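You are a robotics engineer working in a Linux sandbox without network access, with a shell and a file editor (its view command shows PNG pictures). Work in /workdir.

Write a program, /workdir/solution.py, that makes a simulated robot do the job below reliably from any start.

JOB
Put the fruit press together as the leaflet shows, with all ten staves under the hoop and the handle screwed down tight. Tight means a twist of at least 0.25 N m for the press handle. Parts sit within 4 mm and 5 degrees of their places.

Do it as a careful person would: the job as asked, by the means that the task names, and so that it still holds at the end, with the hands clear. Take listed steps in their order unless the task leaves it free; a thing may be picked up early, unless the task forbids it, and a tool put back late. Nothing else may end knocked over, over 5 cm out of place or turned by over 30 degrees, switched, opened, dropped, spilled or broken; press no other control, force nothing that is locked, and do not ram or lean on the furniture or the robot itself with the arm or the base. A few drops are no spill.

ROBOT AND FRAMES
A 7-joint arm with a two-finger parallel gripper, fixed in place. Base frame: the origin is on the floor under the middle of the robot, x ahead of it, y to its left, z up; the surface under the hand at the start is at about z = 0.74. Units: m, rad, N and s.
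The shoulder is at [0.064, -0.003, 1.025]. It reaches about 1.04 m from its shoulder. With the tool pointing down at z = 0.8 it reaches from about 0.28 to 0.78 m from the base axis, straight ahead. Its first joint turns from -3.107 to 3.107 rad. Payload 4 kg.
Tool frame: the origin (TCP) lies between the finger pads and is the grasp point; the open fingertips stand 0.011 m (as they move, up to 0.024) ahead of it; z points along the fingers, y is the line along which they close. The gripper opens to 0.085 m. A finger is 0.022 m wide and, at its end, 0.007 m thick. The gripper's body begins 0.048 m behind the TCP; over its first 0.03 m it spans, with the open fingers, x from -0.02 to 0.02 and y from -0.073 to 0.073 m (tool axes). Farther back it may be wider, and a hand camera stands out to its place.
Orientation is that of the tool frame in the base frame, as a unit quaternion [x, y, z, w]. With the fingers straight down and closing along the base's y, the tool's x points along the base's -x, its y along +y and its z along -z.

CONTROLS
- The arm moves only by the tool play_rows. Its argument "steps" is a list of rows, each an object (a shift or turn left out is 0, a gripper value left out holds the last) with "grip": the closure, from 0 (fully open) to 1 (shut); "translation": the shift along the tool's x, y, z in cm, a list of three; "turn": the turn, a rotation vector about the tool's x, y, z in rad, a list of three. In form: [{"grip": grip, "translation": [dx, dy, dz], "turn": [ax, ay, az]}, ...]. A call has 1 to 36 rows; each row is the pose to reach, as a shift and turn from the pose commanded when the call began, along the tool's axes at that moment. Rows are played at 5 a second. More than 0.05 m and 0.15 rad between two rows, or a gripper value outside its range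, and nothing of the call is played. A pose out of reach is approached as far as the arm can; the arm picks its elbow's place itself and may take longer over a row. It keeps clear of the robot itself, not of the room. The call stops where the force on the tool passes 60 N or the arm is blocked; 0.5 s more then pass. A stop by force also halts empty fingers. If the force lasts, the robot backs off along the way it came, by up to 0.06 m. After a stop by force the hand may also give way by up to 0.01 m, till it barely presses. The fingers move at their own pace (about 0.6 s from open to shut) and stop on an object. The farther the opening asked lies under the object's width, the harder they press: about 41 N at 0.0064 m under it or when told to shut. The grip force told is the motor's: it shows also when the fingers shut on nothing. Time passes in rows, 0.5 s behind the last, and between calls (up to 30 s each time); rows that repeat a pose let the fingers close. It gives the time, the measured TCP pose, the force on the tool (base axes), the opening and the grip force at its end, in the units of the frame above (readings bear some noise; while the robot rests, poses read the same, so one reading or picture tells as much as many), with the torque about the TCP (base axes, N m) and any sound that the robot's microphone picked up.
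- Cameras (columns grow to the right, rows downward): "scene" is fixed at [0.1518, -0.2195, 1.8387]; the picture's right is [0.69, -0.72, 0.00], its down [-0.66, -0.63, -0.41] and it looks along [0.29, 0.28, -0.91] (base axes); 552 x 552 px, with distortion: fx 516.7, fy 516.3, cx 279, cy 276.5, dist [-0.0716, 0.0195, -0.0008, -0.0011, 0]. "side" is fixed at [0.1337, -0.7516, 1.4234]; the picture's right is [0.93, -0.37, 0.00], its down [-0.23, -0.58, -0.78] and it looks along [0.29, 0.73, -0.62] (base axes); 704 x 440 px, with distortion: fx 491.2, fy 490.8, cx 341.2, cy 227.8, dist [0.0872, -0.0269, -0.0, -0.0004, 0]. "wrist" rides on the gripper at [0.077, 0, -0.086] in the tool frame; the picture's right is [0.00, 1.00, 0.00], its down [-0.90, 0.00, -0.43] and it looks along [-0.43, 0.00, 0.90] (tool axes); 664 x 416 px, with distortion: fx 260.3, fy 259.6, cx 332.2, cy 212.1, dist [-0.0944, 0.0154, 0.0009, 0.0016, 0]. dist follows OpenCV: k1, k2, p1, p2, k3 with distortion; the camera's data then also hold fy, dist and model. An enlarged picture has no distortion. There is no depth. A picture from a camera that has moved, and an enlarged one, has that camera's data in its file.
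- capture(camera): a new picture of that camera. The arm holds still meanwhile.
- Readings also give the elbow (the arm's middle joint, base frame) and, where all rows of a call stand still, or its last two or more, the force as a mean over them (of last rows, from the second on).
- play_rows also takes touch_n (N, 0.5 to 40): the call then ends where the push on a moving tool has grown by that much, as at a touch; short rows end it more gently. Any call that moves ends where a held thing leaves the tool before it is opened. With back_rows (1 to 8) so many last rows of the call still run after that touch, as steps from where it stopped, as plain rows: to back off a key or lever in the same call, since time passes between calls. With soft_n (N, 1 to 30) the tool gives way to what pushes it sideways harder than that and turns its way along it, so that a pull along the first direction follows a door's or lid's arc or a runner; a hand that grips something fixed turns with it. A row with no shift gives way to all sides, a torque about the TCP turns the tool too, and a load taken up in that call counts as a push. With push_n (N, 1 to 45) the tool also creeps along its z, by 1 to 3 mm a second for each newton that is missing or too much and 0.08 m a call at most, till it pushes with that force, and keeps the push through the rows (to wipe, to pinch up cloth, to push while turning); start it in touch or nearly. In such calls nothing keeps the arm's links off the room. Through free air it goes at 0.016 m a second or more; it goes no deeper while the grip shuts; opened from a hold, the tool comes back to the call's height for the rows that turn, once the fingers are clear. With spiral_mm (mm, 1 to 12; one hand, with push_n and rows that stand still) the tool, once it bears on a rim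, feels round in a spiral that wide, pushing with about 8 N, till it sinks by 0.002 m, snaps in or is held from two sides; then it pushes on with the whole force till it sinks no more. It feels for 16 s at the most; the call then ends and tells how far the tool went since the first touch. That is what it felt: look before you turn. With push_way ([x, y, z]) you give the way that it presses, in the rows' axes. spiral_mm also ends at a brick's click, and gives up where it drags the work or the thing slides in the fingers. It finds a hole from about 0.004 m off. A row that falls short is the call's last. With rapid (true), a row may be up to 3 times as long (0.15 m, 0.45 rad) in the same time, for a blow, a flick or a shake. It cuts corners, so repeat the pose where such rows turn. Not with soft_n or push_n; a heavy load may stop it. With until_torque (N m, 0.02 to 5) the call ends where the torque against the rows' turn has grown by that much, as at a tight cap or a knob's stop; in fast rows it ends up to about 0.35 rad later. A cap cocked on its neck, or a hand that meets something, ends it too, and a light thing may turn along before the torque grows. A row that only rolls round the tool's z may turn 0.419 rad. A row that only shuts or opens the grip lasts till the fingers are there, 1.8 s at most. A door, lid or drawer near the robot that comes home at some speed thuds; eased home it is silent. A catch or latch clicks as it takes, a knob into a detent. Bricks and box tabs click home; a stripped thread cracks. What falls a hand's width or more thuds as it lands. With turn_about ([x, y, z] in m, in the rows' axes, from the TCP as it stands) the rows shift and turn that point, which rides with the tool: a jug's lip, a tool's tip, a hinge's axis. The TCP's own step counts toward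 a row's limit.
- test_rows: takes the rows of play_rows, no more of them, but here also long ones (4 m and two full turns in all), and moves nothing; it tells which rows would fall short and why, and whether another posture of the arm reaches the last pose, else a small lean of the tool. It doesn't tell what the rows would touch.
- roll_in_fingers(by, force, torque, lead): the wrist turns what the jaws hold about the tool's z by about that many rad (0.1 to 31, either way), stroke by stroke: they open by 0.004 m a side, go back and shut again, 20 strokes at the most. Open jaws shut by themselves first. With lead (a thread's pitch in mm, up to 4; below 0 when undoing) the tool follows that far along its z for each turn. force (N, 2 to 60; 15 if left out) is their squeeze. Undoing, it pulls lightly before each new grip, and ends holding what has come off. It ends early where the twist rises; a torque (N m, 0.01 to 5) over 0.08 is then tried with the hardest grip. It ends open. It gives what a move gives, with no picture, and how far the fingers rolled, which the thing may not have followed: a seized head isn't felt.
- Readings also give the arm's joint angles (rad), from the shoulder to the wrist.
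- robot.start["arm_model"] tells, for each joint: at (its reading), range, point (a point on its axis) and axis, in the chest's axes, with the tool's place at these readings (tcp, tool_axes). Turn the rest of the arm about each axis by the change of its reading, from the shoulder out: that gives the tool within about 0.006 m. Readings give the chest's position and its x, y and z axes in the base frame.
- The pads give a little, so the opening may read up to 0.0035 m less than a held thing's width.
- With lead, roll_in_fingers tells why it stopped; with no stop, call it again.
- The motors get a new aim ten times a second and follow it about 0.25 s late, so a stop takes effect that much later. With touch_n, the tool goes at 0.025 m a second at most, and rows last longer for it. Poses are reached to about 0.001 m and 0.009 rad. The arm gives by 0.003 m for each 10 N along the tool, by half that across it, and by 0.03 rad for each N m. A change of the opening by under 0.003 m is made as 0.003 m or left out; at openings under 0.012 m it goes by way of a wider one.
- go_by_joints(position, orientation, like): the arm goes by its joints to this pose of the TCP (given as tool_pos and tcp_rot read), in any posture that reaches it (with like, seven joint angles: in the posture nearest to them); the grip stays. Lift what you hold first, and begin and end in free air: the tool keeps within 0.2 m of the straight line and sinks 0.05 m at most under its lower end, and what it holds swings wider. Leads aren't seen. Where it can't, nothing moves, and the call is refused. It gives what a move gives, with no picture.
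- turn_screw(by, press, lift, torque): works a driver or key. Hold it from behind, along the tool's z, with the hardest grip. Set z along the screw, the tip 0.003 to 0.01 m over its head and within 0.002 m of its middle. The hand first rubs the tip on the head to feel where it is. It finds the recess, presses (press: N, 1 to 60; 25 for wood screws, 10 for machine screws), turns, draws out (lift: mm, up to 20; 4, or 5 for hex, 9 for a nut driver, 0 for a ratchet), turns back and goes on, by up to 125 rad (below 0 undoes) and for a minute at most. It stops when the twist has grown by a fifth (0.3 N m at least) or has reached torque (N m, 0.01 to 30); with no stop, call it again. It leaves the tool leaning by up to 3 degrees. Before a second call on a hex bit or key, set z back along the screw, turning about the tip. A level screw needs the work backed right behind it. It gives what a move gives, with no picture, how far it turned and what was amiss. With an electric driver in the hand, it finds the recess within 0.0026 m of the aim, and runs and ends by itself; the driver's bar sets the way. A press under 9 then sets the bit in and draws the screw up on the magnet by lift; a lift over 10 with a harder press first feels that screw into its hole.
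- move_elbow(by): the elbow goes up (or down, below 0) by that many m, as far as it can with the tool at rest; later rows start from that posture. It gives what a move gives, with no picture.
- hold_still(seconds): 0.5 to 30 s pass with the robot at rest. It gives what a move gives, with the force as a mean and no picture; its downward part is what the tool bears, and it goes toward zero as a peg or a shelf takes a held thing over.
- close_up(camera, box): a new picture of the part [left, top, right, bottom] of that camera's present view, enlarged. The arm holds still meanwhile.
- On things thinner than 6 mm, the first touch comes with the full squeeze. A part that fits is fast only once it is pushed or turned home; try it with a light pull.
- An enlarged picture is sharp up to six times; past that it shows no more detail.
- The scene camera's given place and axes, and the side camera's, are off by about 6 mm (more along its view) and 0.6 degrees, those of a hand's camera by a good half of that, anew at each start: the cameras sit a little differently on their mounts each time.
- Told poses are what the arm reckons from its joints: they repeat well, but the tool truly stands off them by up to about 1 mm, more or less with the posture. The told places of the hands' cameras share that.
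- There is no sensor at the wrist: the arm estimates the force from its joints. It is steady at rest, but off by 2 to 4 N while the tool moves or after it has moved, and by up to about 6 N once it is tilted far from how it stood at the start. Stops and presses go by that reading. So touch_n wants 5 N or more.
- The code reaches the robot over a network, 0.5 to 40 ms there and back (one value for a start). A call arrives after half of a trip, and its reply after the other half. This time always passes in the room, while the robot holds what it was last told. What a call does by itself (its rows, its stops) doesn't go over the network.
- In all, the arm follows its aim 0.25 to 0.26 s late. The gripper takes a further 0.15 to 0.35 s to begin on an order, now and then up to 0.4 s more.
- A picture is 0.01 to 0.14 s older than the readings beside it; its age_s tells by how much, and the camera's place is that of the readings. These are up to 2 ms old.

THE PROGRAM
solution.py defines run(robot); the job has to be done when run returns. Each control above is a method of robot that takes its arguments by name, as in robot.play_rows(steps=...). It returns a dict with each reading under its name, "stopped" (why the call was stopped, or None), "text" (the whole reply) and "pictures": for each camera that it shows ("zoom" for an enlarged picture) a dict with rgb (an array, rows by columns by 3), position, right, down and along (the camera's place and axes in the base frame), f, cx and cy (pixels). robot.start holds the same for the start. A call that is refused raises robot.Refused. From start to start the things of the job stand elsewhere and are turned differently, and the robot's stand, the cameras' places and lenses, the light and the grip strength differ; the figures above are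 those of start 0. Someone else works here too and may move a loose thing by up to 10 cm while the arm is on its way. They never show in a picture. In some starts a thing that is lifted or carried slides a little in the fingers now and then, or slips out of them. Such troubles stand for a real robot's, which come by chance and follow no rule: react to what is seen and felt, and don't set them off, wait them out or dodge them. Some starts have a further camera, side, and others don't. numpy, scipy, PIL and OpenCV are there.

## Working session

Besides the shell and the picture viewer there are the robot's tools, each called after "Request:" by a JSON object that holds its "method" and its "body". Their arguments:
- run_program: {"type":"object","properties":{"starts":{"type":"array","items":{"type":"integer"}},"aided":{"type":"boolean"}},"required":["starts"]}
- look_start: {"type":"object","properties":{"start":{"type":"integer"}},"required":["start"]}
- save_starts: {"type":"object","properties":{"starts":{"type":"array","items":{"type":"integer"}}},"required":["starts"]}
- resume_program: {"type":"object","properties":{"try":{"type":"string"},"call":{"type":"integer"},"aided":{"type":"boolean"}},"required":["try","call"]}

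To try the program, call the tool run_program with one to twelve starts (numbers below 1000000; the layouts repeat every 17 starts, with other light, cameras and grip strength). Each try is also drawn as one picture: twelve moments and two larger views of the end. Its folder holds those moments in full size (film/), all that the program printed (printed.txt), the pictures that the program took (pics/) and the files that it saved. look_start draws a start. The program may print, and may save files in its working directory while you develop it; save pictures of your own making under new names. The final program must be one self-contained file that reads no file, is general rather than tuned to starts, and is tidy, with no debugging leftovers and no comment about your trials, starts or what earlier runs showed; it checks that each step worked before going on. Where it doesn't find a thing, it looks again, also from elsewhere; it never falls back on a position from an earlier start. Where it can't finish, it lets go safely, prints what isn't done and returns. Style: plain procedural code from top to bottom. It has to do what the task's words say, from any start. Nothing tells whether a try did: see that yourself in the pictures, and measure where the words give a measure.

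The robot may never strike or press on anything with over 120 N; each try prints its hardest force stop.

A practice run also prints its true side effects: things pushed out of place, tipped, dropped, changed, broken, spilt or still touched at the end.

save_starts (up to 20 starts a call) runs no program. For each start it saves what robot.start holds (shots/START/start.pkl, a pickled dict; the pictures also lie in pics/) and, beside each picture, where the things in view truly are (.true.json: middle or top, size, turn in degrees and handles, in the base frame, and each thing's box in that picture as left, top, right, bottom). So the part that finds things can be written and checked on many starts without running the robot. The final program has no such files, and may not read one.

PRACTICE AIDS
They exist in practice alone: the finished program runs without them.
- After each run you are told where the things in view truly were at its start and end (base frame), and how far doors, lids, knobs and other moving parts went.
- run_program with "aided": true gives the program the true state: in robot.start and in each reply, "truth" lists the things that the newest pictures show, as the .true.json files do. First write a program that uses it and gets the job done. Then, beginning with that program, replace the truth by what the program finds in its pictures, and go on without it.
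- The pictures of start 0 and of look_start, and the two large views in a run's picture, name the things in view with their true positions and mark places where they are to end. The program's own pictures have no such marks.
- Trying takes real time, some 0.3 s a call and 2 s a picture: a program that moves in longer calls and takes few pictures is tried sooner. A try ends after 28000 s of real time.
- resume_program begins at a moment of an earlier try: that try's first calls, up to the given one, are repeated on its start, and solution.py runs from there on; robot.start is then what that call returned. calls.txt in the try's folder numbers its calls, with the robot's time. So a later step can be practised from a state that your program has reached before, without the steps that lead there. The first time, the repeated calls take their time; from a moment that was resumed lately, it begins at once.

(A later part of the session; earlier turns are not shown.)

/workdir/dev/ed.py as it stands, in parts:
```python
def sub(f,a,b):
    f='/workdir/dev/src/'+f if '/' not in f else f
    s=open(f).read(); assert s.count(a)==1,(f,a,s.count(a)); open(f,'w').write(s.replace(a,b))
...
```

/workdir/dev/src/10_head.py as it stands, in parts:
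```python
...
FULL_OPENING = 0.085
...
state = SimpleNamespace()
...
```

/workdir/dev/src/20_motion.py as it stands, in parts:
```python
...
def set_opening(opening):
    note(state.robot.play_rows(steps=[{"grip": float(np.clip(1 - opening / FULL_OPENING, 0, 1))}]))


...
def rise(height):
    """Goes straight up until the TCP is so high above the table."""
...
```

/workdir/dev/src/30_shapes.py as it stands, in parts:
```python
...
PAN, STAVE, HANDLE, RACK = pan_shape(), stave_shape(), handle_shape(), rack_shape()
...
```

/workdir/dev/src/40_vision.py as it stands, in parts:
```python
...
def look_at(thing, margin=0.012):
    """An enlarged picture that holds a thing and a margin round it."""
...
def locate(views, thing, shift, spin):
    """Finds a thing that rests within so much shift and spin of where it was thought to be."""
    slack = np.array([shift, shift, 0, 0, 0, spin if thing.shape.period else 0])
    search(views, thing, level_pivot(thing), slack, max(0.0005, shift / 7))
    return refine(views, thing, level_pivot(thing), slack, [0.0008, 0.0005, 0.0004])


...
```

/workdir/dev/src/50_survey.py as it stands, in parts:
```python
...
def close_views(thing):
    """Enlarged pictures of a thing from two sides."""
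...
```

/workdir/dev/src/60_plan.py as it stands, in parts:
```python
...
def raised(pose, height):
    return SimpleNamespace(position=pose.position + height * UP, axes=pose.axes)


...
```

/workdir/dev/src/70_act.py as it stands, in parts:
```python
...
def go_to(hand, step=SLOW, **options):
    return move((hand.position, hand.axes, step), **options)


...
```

View /tmp/m.png

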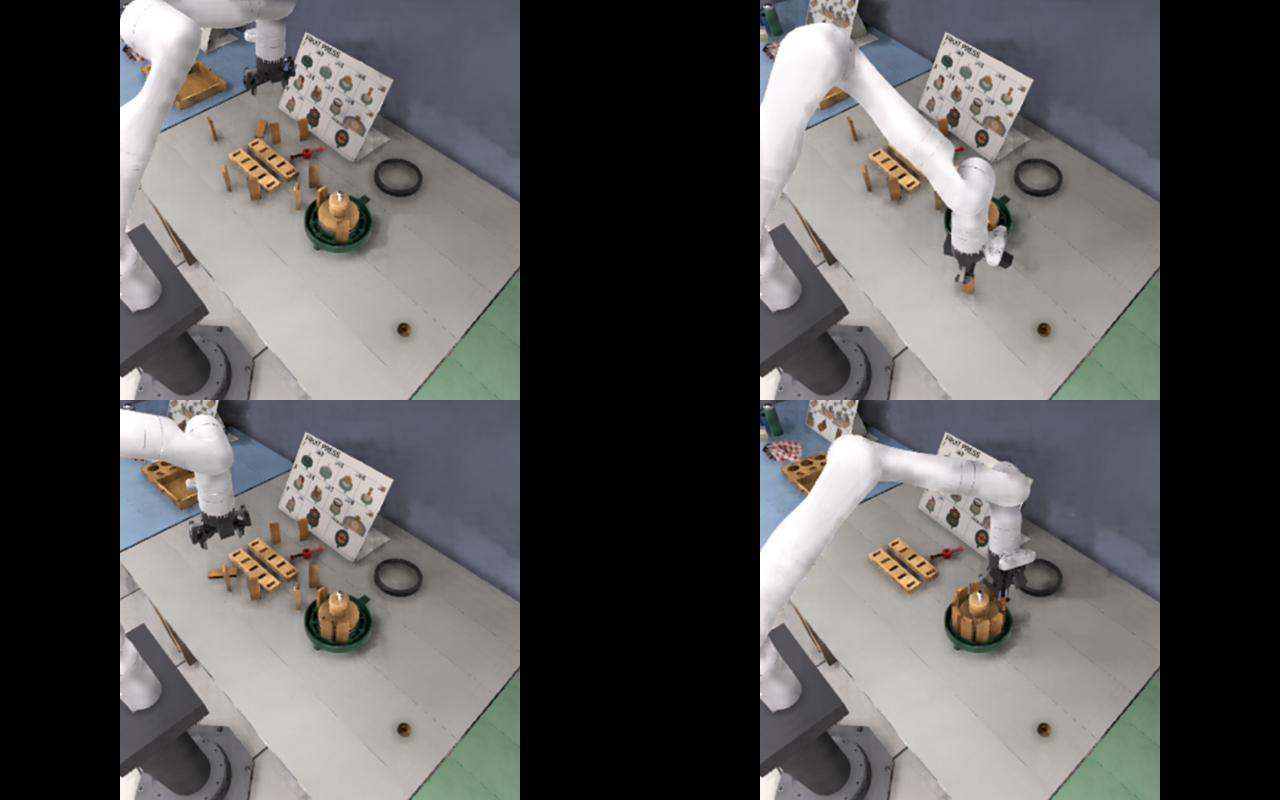

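```bash
cd /workdir/runs/026_start169; sed -n '195,220p;548,556p' calls.txt | tr '\n' ';'; ls pics | tr '\n' ' ' | cut -c1-300; ls pics | grep -E "^(20[0-9]|21[0-9]|55[0-9]|5[89][0-9]|60[0-9])_" | grep png | tr '\n' ' '
```

```text
195 349.0 s play_rows;196 349.0 s close_up;197 357.1 s play_rows;198 359.4 s play_rows;199 359.4 s close_up;200 361.9 s play_rows;201 363.0 s play_rows;202 364.9 s play_rows;203 369.4 s play_rows;204 372.2 s play_rows;205 372.2 s close_up;206 373.1 s play_rows;207 377.6 s play_rows;208 378.3 s play_rows;209 378.3 s close_up;210 380.1 s play_rows;211 381.2 s play_rows;212 382.3 s play_rows;213 382.3 s close_up;214 385.9 s play_rows;215 386.9 s hold_still;216 388.1 s play_rows;217 393.4 s play_rows;218 394.3 s play_rows;219 394.3 s close_up;220 394.3 s close_up;548 974.5 s play_rows;549 975.4 s play_rows;550 975.4 s close_up;551 980.0 s play_rows;552 980.7 s play_rows;553 980.7 s close_up;554 981.8 s hold_still;555 984.5 s play_rows;556 989.2 s play_rows;000_scene.json 000_scene.png 000_side.json 000_side.png 000_wrist.json 000_wrist.png 006_zoom.json 006_zoom.png 007_zoom.json 007_zoom.png 009_zoom.json 009_zoom.png 010_zoom.json 010_zoom.png 012_zoom.json 012_zoom.png 013_zoom.json 013_zoom.png 016_zoom.json 016_zoom.png 017_zoom.json 017_zoom.png
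201_zoom.png 202_zoom.png 204_zoom.png 205_zoom.png 208_zoom.png 209_zoom.png 211_zoom.png 212_zoom.png 214_zoom.png 215_zoom.png 217_zoom.png 218_zoom.png 553_zoom.png 555_zoom.png 580_zoom.png 581_zoom.png 585_zoom.png 587_zoom.png 592_zoom.png 594_zoom.png 595_zoom.png 599_zoom.png 603_zoom.png 607_zoom.png 608_zoom.png 
```

```bash
cd /workdir/runs/026_start169; ls pics | grep png | cut -c1-3 | tr '\n' ' '; echo; grep close_up calls.txt | cut -d' ' -f1 | tr '\n' ' '
```

```text
000 000 000 006 007 009 010 012 013 016 017 019 020 024 025 027 028 030 031 034 035 037 038 041 042 046 049 051 054 056 059 063 070 072 073 080 084 090 093 094 100 104 111 113 114 120 123 130 133 134 138 141 146 150 151 155 157 163 167 168 172 176 186 187 189 190 192 193 195 196 198 199 201 202 204 205 208 209 211 212 214 215 217 218 221 223 226 228 231 238 242 246 253 254 256 257 259 260 262 263 265 266 268 269 272 273 275 276 278 279 281 282 284 285 288 290 293 300 304 308 311 317 320 321 325 328 338 339 341 342 344 345 347 348 350 351 353 354 356 357 359 360 363 364 366 367 369 370 373 375 378 386 390 394 397 402 403 405 406 408 409 411 412 415 416 418 419 421 422 424 425 427 428 430 431 433 434 437 439 441 447 451 456 459 464 467 468 472 474 480 483 484 488 490 495 498 499 503 506 512 515 516 520 523 529 532 533 538 540 545 548 549 553 555 561 564 565 570 573 578 580 581 585 587 592 594 595 599 603 607 608 610 611 613 614 616 617 619 620 622 623 625 626 628 629 631 632 634 635 637 638 641 647 649 650 654 656 663 671 680 688 696 704 713 721 730 
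5 6 8 9 11 12 14 15 17 18 21 22 24 25 27 28 30 31 33 34 36 37 40 42 44 46 48 50 53 58 60 61 66 69 74 76 77 82 85 91 93 94 99 102 108 110 111 115 117 122 125 126 130 132 137 140 141 145 148 157 158 160 161 163 164 166 167 169 170 172 173 175 176 178 179 181 182 184 185 187 188 190 192 194 196 199 205 209 213 219 220 222 223 225 226 228 229 231 232 234 235 237 238 240 241 243 244 246 247 249 250 252 254 257 263 267 271 274 279 282 283 287 290 299 300 302 303 305 306 308 309 311 312 314 315 317 318 320 321 323 324 326 327 329 330 332 334 337 344 348 352 355 360 361 363 364 366 367 369 370 372 373 375 376 378 379 381 382 384 385 387 388 390 391 393 395 397 403 407 411 414 419 422 423 427 429 434 437 438 442 444 449 452 453 457 460 465 468 469 473 476 482 485 486 490 492 497 500 501 505 507 513 516 517 521 524 529 531 532 536 538 543 545 546 550 553 557 558 560 561 563 564 566 567 569 570 572 573 575 576 578 579 581 582 584 585 587 588 591 596 598 599 603 605 612 620 628 636 644 652 660 668 677 
```

```bash
cat > /workdir/dev/sheet.py <<'E'
import sys,glob,os
from PIL import Image, ImageDraw
# sheet.py rundir call call ... : the close-ups taken at those calls
d=sys.argv[1]
calls=[int(l.split()[0]) for l in open(d+'/calls.txt') if 'close_up' in l]
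pics=sorted(glob.glob(d+'/pics/*_zoom.png'),key=lambda f:int(os.path.basename(f).split('_')[0]))
m=dict(zip(calls,pics))
sel=[int(a) for a in sys.argv[2:]]
W,H=480,300; n=3
out=Image.new('RGB',(n*W,((len(sel)+n-1)//n)*H))
for k,c in enumerate(sel):
    im=Image.open(m[c]).convert('RGB').resize((W,H)); ImageDraw.Draw(im).text((4,4),str(c),fill=(255,0,0))
    out.paste(im,((k%n)*W,(k//n)*H))
out.save('/tmp/m.png')
E
cd /workdir/runs; python3 ../dev/sheet.py 026_start169 194 196 199 205 209 213 553 591 596
```

```text
(no output)
```

View /tmp/m.png

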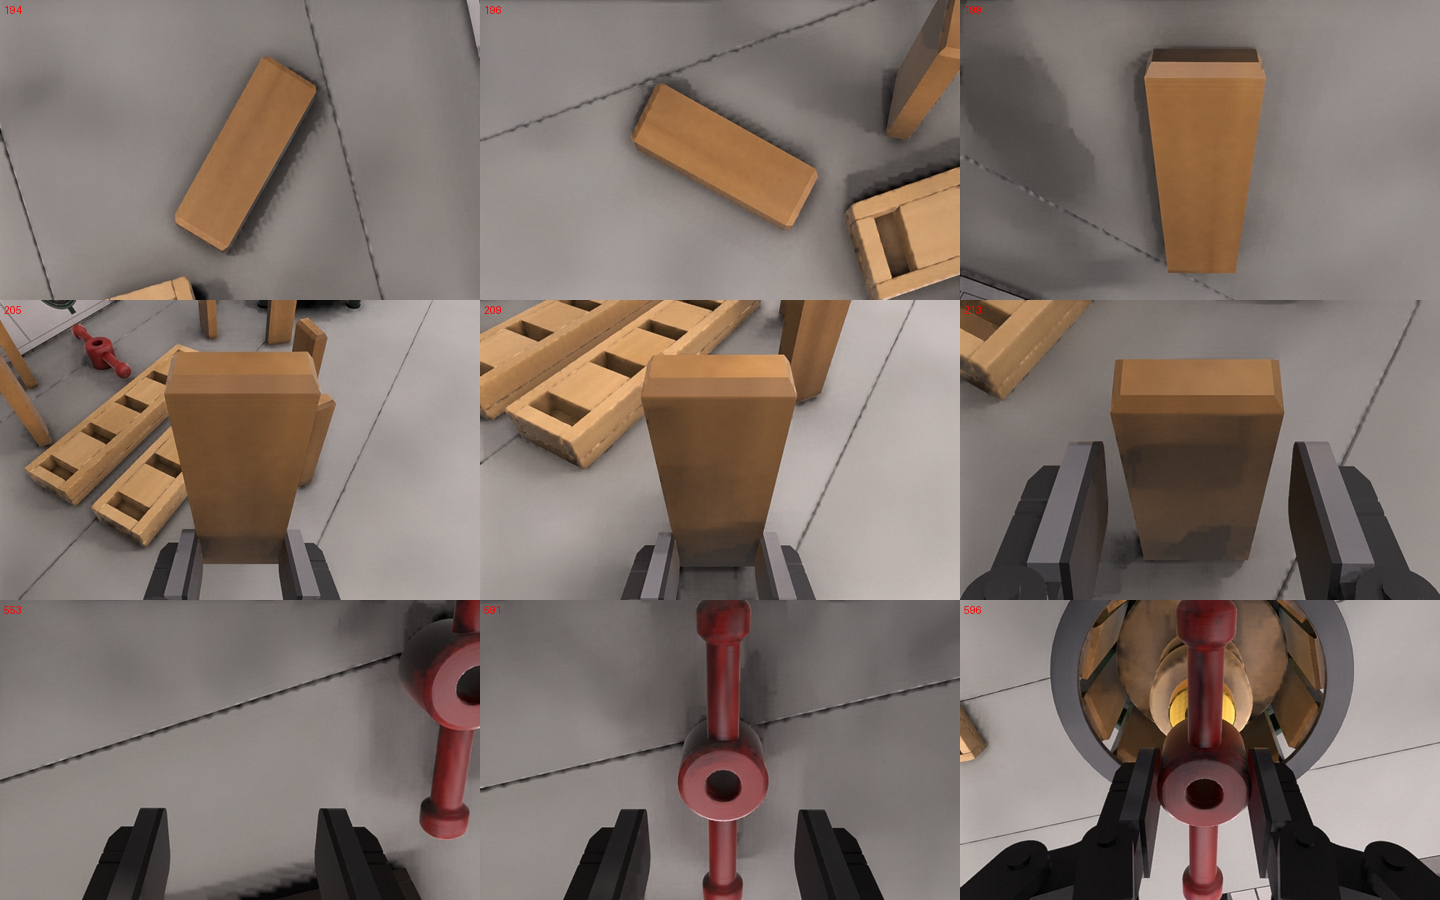

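```bash
cd /workdir && cat > solution.py <<'E'
def run(robot):
    print(robot.start["stopped"]); print(robot.start["text"][:1500])
E
```

```text
(no output)
```

Request:
{"method": "resume_program", "body": {"try": "026_start169", "call": 214}}

```text
start 169: the program ran to its end; ended at 386 s after 0 calls; force stops 0; side effects: none; picture: runs/027_start169/film.png
truly, at the start (base frame, m): oak stave middle [0.434, 0.155, 0.787], turned 149.0 degrees; oak stave middle [0.549, -0.05, 0.787], turned -45.0 degrees; oak stave middle [0.68, 0.227, 0.787], turned 62.0 degrees; oak stave middle [0.765, 0.173, 0.787], turned -112.0 degrees; oak stave middle [0.395, 0.031, 0.787], turned -84.0 degrees; oak stave middle [0.639, -0.022, 0.787], turned -125.0 degrees; oak stave middle [0.633, 0.354, 0.787], turned 120.0 degrees; oak stave middle [0.677, 0.037, 0.787], turned -85.0 degrees; oak stave middle [0.472, 0.063, 0.787], turned 53.0 degrees; oak stave middle [0.529, 0.397, 0.787], turned 167.0 degrees; drain plate middle [0.391, -0.293, 0.749], turned 93.0 degrees; pressing disc middle [0.762, -0.459, 0.754], turned -126.0 degrees; pressure block middle [0.75, 0.271, 0.752], turned 113.0 degrees; pressure block middle [0.345, 0.173, 0.752], turned -19.0 degrees; basket hoop middle [0.867, -0.182, 0.749], turned -176.0 degrees; thrust collar middle [0.486, -0.522, 0.746], turned 123.0 degrees
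truly, at the end (base frame, m): oak stave middle [0.434, 0.155, 0.787], turned 149.0 degrees; oak stave middle [0.549, -0.05, 0.787], turned -45.0 degrees; oak stave middle [0.68, 0.227, 0.787], turned 62.0 degrees; oak stave middle [0.765, 0.173, 0.787], turned -112.0 degrees; oak stave middle [0.534, -0.253, 0.83], turned -126.0 degrees; oak stave middle [0.639, -0.022, 0.787], turned -125.0 degrees; oak stave middle [0.438, 0.243, 0.759], turned 25.0 degrees; oak stave middle [0.572, -0.134, 0.83], turned -90.0 degrees; oak stave middle [0.472, 0.063, 0.787], turned 53.0 degrees; oak stave middle [0.529, 0.397, 0.787], turned 167.0 degrees; drain plate middle [0.573, -0.2, 0.808], turned 93.0 degrees; pressing disc middle [0.572, -0.2, 0.831], turned -141.0 degrees; pressure block middle [0.572, -0.199, 0.881], turned 112.0 degrees; pressure block middle [0.572, -0.2, 0.857], turned -65.0 degrees; basket hoop middle [0.867, -0.182, 0.749], turned -176.0 degrees; thrust collar middle [0.486, -0.522, 0.746], turned 123.0 degrees
stopped in row 6: the held thing left the tool; the commanded pose is now the measured one
t: 385.9
tool_pos: [0.4075, 0.3032, 0.9898]
tcp_rot: [0.747, -0.43, 0.44, 0.251]
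ft_force: [-2.2, -2.4, -1.1]
ft_torque: [-0.12, -0.23, 0.3]
width: 0.0227
grasp_force: 0.1
joint angles: [1.428, 0.857, 0.447, 1.318, 0.555, 1.62, -2.213]
elbow: [0.1119, 0.3161, 1.2981]
joints allow a turn about the tool's z of: [2.094, -5.585]
chest position: [0.0001, 0.0001, 1.0247]
chest axes: [[1.0, 0.0, 0.0], [0.0, 1.0, 0.0], [0.0, 0.0, 1.0]]
heard: thud, thud
stopped in row 6: the held thing left the tool; the commanded pose is now the measured one
```

```bash
cd /workdir && cp dev/final_v1.py solution.py && md5sum solution.py
```

```text
c56f0bfdc5f6a0de63eba87321ad9362  solution.py
```

```bash
cd /workdir/runs/026_start166; grep -v "close_up\|play_rows$" calls.txt | cut -c1-200 | tr '\n' ';'; echo; grep close_up calls.txt | cut -d' ' -f1 | tr '\n' ' '
```

```text
1 1.0 s hold_still;84 149.7 s hold_still;255 445.0 s hold_still;302 532.6 s hold_still;383 676.9 s hold_still;400 695.4 s move_elbow;425 752.4 s move_elbow;465 823.8 s hold_still;504 893.9 s move_elbow;512 912.4 s hold_still;552 982.1 s move_elbow;560 1001.5 s hold_still;757 1368.7 s hold_still;
5 6 8 9 11 12 14 15 17 18 20 21 23 24 26 27 29 30 32 33 35 36 38 40 42 44 46 48 51 56 58 59 64 67 72 74 75 80 83 87 88 90 91 93 94 96 97 99 100 102 103 105 106 108 109 111 112 114 115 117 118 121 126 128 129 134 137 143 145 146 150 152 158 161 162 166 169 175 178 179 183 185 190 193 194 198 201 206 209 210 214 217 222 225 226 230 233 239 242 243 247 250 259 260 262 263 265 266 268 269 271 272 274 275 277 278 280 281 283 284 286 287 289 290 292 294 297 306 307 309 310 312 313 315 316 318 319 321 322 324 325 327 328 330 331 333 334 336 337 339 341 344 350 354 358 361 367 370 371 375 378 388 389 391 392 394 395 397 398 401 402 404 405 407 408 410 411 413 414 416 417 419 420 423 426 429 434 437 438 442 444 449 452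 453 457 464 468 469 471 472 474 475 477 478 480 481 483 484 486 487 489 490 492 493 495 496 498 499 502 505 511 516 517 519 520 522 523 525 526 528 529 531 532 534 535 537 538 540 541 543 544 546 547 550 553 559 563 564 566 567 569 570 572 573 575 576 578 579 581 582 584 585 587 588 590 591 593 594 597 599 605 608 614 618 622 625 631 634 635 639 642 647 649 650 654 656 661 663 664 668 670 675 677 678 682 684 691 699 707 715 723 731 739 747 756 
```

```bash
cd /workdir/runs; python3 ../dev/sheet.py 026_start166 378 423 426 429 457 464 502 505 511 550 553 559 597 599 605; sed -n '456,466p;505,513p;553,561p;599,607p' 026_start166/calls.txt | tr '\n' ';'
```

```text
456 806.1 s play_rows;457 806.2 s close_up;458 812.1 s play_rows;459 813.2 s play_rows;460 816.4 s play_rows;461 820.1 s play_rows;462 821.2 s play_rows;463 822.7 s play_rows;464 822.7 s close_up;465 823.8 s hold_still;466 826.3 s play_rows;505 893.9 s close_up;506 901.8 s play_rows;507 904.9 s play_rows;508 908.6 s play_rows;509 909.7 s play_rows;510 911.3 s play_rows;511 911.3 s close_up;512 912.4 s hold_still;513 914.9 s play_rows;553 982.1 s close_up;554 990.5 s play_rows;555 993.9 s play_rows;556 997.6 s play_rows;557 998.9 s play_rows;558 1000.4 s play_rows;559 1000.4 s close_up;560 1001.5 s hold_still;561 1004.1 s play_rows;599 1069.1 s close_up;600 1077.1 s play_rows;601 1080.1 s play_rows;602 1083.8 s play_rows;603 1085.1 s play_rows;604 1086.6 s play_rows;605 1086.6 s close_up;606 1092.6 s play_rows;607 1095.3 s play_rows;
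```

View /tmp/m.png

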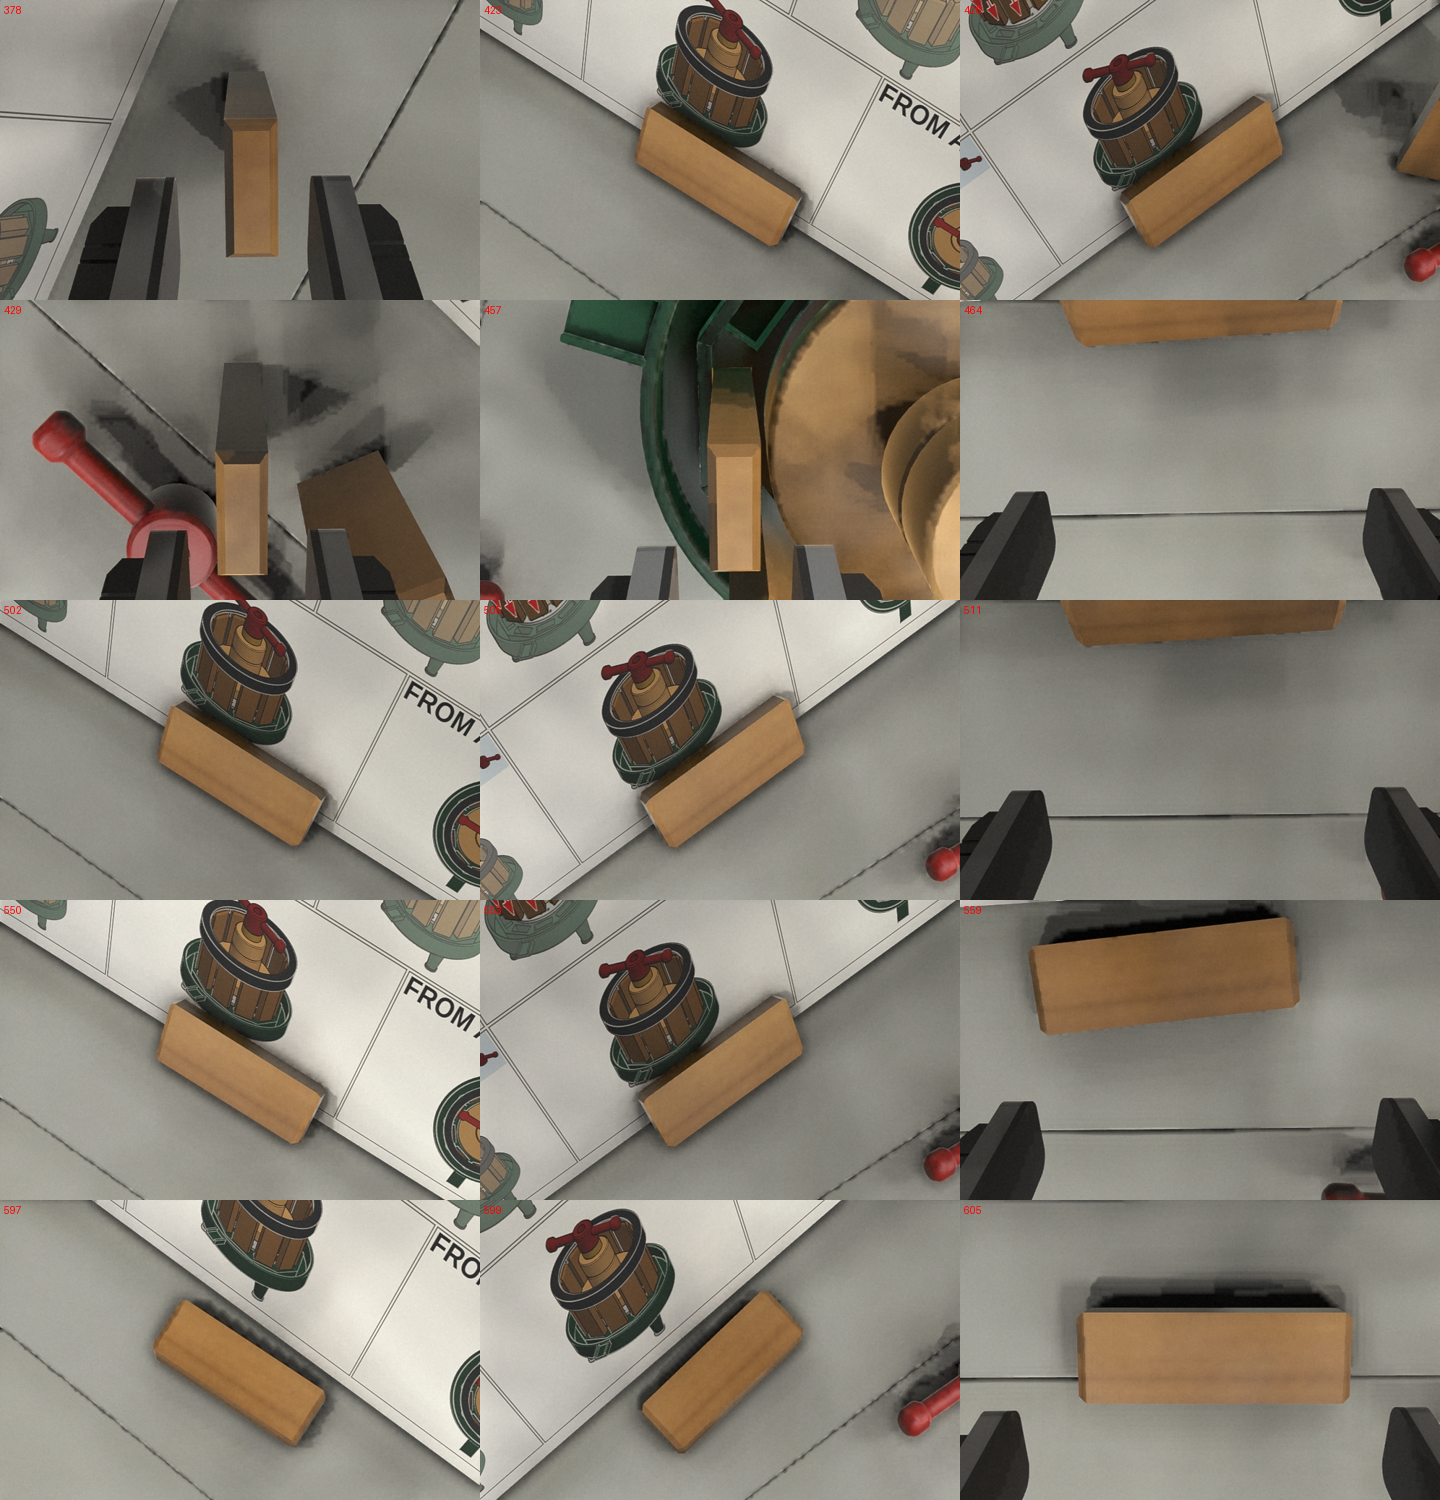

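```bash
cd /workdir/dev && cat ed.py | head -30; grep -n "def travel" -A16 src/20_motion.py; grep -n "^def drag" -A24 src/70_act.py; sed -n 1,200p inject.py
```

```text
def sub(f,a,b):
    f='/workdir/dev/src/'+f if '/' not in f else f
    s=open(f).read(); assert s.count(a)==1,(f,a,s.count(a)); open(f,'w').write(s.replace(a,b))
def between(f,a,b,new):
    f='/workdir/dev/src/'+f
    s=open(f).read(); assert s.count(a)==1,(f,a,s.count(a)); i=s.index(a); j=s.index(b,i) if b else len(s); open(f,'w').write(s[:i]+new+s[j:])
135:def travel(position, axes, opening=None):
136-    """Goes to a pose; where the arm's joints can't follow, puts its posture right and tries again."""
137-    for limit in (1.2, 0.5, 0.0):
138-        if not state.held:
139-            untwist(limit)
140-        if route(position, axes, opening):
141-            raise_elbow(0.9)
142-            return
143-        if state.reply["stopped"]:
144-            break
145-        raise_elbow(0.2)
146-    raise Trouble("the arm was stopped on its way")
147-
148-
149-def rise(height):
150-    """Goes straight up until the TCP is so high above the table."""
151-    for _ in range(3):
127:def drag(thing):
128-    """Draws a thing that the fingers can't get round into the open; False if they can't get at it at all."""
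129-    best = plan_drag(thing) if middle_of(thing)[2] < state.table + 0.04 else None
130-    if not best:
131-        return False
132-    hand, way = best
133-    dbg('drag', thing.shape.name, middle_of(thing), thing.axes[:, 2], way, lean_of(hand))
134-    travel(hand.position + 0.04 * UP, hand.axes, 0.0)
135-    go_to(raised(hand, -0.008), 0.004, touch_n=6)
136-    dbg('touch', (state.position - hand.position) * 1000, state.reply['ft_force'])
137-    if state.position[2] < hand.position[2] + 0.008:
138-        play([(state.position + share * way, state.axes) for share in np.linspace(0, 1, 16)],
139-             push_n=8, push_way=(-state.axes[2]).tolist())
140-        thing.position = thing.position + way
141-    dbg('dragged', (state.position - hand.position) * 1000, state.reply['ft_force'])
142-    rise(state.position[2] - state.table + 0.05)
143-    set_opening(FULL_OPENING)
144-    if locate([look_at(thing, 0.03)], thing, 0.008, 0.3) < 0.7:
145-        raise Trouble(f"the {thing.shape.name} is not where it was drawn to")
146-    return True
147-
148-
149-def make_room(thing):
150-    """Moves the nearest part that stands in the hand's way to a thing."""
151-    near = [other for other in state.things if other is not thing and other.shape in ASSEMBLY


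# ---- development only: lets go of carried parts at random
import random as _rd
_real_play_rows = None
class _Dropper:
    def __init__(s, r):
        s.r = r; s.start = r.start; s.Refused = r.Refused; s.rng = _rd.Random(SEED + float(np.sum(r.start['pictures']['wrist']['rgb']))); s.plan = None; s.was = None; s.n = 0
    def __getattr__(s, n):
        return getattr(s.r, n)
    def play_rows(s, **k):
        if state.held is None:
            s.was = None
        elif s.was is None:
            s.was = True; s.calls = 0
            p = P_STAVE if state.held.shape is STAVE else 0.6 if state.held.shape in (HOOP, HANDLE) else P_OTHER
            s.plan = s.rng.choices([0, 1], [0.2, 0.8])[0] if s.rng.random() < p and (s.n < MOST or state.held.shape in (HOOP, COLLAR, HANDLE) and s.n < MOST + 4) else None
        if state.held is not None:
            s.calls += 1
            if s.plan == s.calls - 1:
                rows = [dict(r) for r in k['steps']]; j = s.rng.randrange(min(max(len(rows) - 2, 1), 8)); s.n += 1
                rows[j]['grip'] = float(np.clip(1 - (state.width + 0.014) / FULL_OPENING, 0, 1))
                rows = rows[:j + 4]
                r = s.r.play_rows(steps=rows + [rows[-1]] * (j + 4 - len(rows)))
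                dbg('INJECT', state.held.shape.name, s.plan, j, len(k['steps']), r['tool_pos'], r.get('heard'))
                return s.r.play_rows(steps=[{'grip': 1.0}])
        return s.r.play_rows(**k)
SEED, P_STAVE, P_OTHER, MOST = 3, 0.35, 0.25, 7
_plain_run = run
def run(robot):
    _plain_run(_Dropper(robot))
def screw_down(handle):
    pass
MOST_SETBACKS = 9
_plain_stand_up, _dragged = stand_up, []
def stand_up(thing):
    if thing.shape is STAVE and not _dragged and middle_of(thing)[2] < state.table + 0.01:
        _dragged.append(1); dbg('forced drag', drag(thing), middle_of(thing))
    return _plain_stand_up(thing)
```

```bash
cd /workdir/dev && python3 - <<'E'
from ed import *
sub('20_motion.py','''    """Goes to a pose; where the arm's joints can't follow, puts its posture right and tries again."""
    for limit''','''    """Goes to a pose; where the arm's joints can't follow, puts its posture right and tries again.

    The fingers take a new opening only once they are clear above the standing staves.
    """
    if opening is not None and state.position[2] < state.table + STAVE.height + 0.04:
        rise(STAVE.height + 0.05)
    for limit''')
sub('70_act.py','go_to(raised(hand, -0.008), 0.004, touch_n=6)','go_to(raised(hand, -0.016), 0.004, touch_n=6)')
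sub('70_act.py','''    rise(state.position[2] - state.table + 0.05)
    set_opening(FULL_OPENING)
    if locate([look_at(thing, 0.03)], thing, 0.008, 0.3) < 0.7:''','''    if locate(close_views(thing), thing, 0.008, 0.3) < 0.7:''')
E
sed -i 's/^SEED, P_STAVE, P_OTHER, MOST = .*/SEED, P_STAVE, P_OTHER, MOST = 11, 0.35, 0.2, 6/' inject.py; python3 build.py inject.py; cat hook.py | head -60
```

```text
1667 lines


# ---- development hook
import pickle as _pk, time as _tm
_run = run
_LOG = []
_F = open('dbg.txt', 'w')
class _Spy:
    def __init__(s, r):
        s.r = r; s.start = r.start; s.Refused = r.Refused
    def __getattr__(s, n):
        f = getattr(s.r, n)
        def g(**k):
            r = f(**k)
            e = {a: b for a, b in r.items() if a != 'pictures'}
            e['pictures'] = {a: {x: y for x, y in b.items() if x != 'rgb'} for a, b in r.get('pictures', {}).items()}
            _LOG.append((n, k, e))
            if r.get('stopped'): print('  [call %d stopped: %s]' % (len(_LOG), r['stopped']), file=_F)
            return r
        return g
def dbg(*a):
    print('%3d %5.1f' % (len(_LOG), state.reply['t']), *a, flush=True, file=_F)
_ST = []
def dbg_state(tag, thing):
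    T = state.things + ([] if any(t is thing for t in state.things) else [thing])
    _ST.append(dict(tag=tag, call=len(_LOG), things=[(t.shape.name, t.position.copy(), t.axes.copy(), t.placed) for t in T], index=[t is thing for t in T].index(True), mount=state.mount.copy(), white=state.white, clutter=None))
    _pk.dump(_ST, open('states.pkl', 'wb'))
def save_world():
    _pk.dump(dict(things=[(t.shape.name,t.position,t.axes,t.placed) for t in state.things],clutter=state.clutter,mount=state.mount,white=state.white,spout=state.spout,spread=state.spread.points[np.unique(state.spread.convex_hull)]),open('world_%d.pkl'%len(_LOG),'wb'))
    return 'world saved'
def dbg_scene():
    state.robot.capture(camera='scene')
def dbg_truth():
    T=[l[2]['truth'] for l in _LOG if 'truth' in l[2]]
    return T[-1] if T else None
def dbg_look():
    dbg_scene()
    look([0,0,664,416])
def run(robot):
    np.set_printoptions(precision=4, suppress=True, linewidth=200)
    t = _tm.time(); c = _tm.process_time()
    try:
        _run(_Spy(robot))
    finally:
        _pk.dump(({a: b for a, b in robot.start.items() if a != 'pictures'}, _LOG), open('log.pkl', 'wb'))
        import resource; print('real %.0f cpu %.0f MB %d' % (_tm.time() - t, _tm.process_time() - c, resource.getrusage(0).ru_maxrss // 1024))
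```

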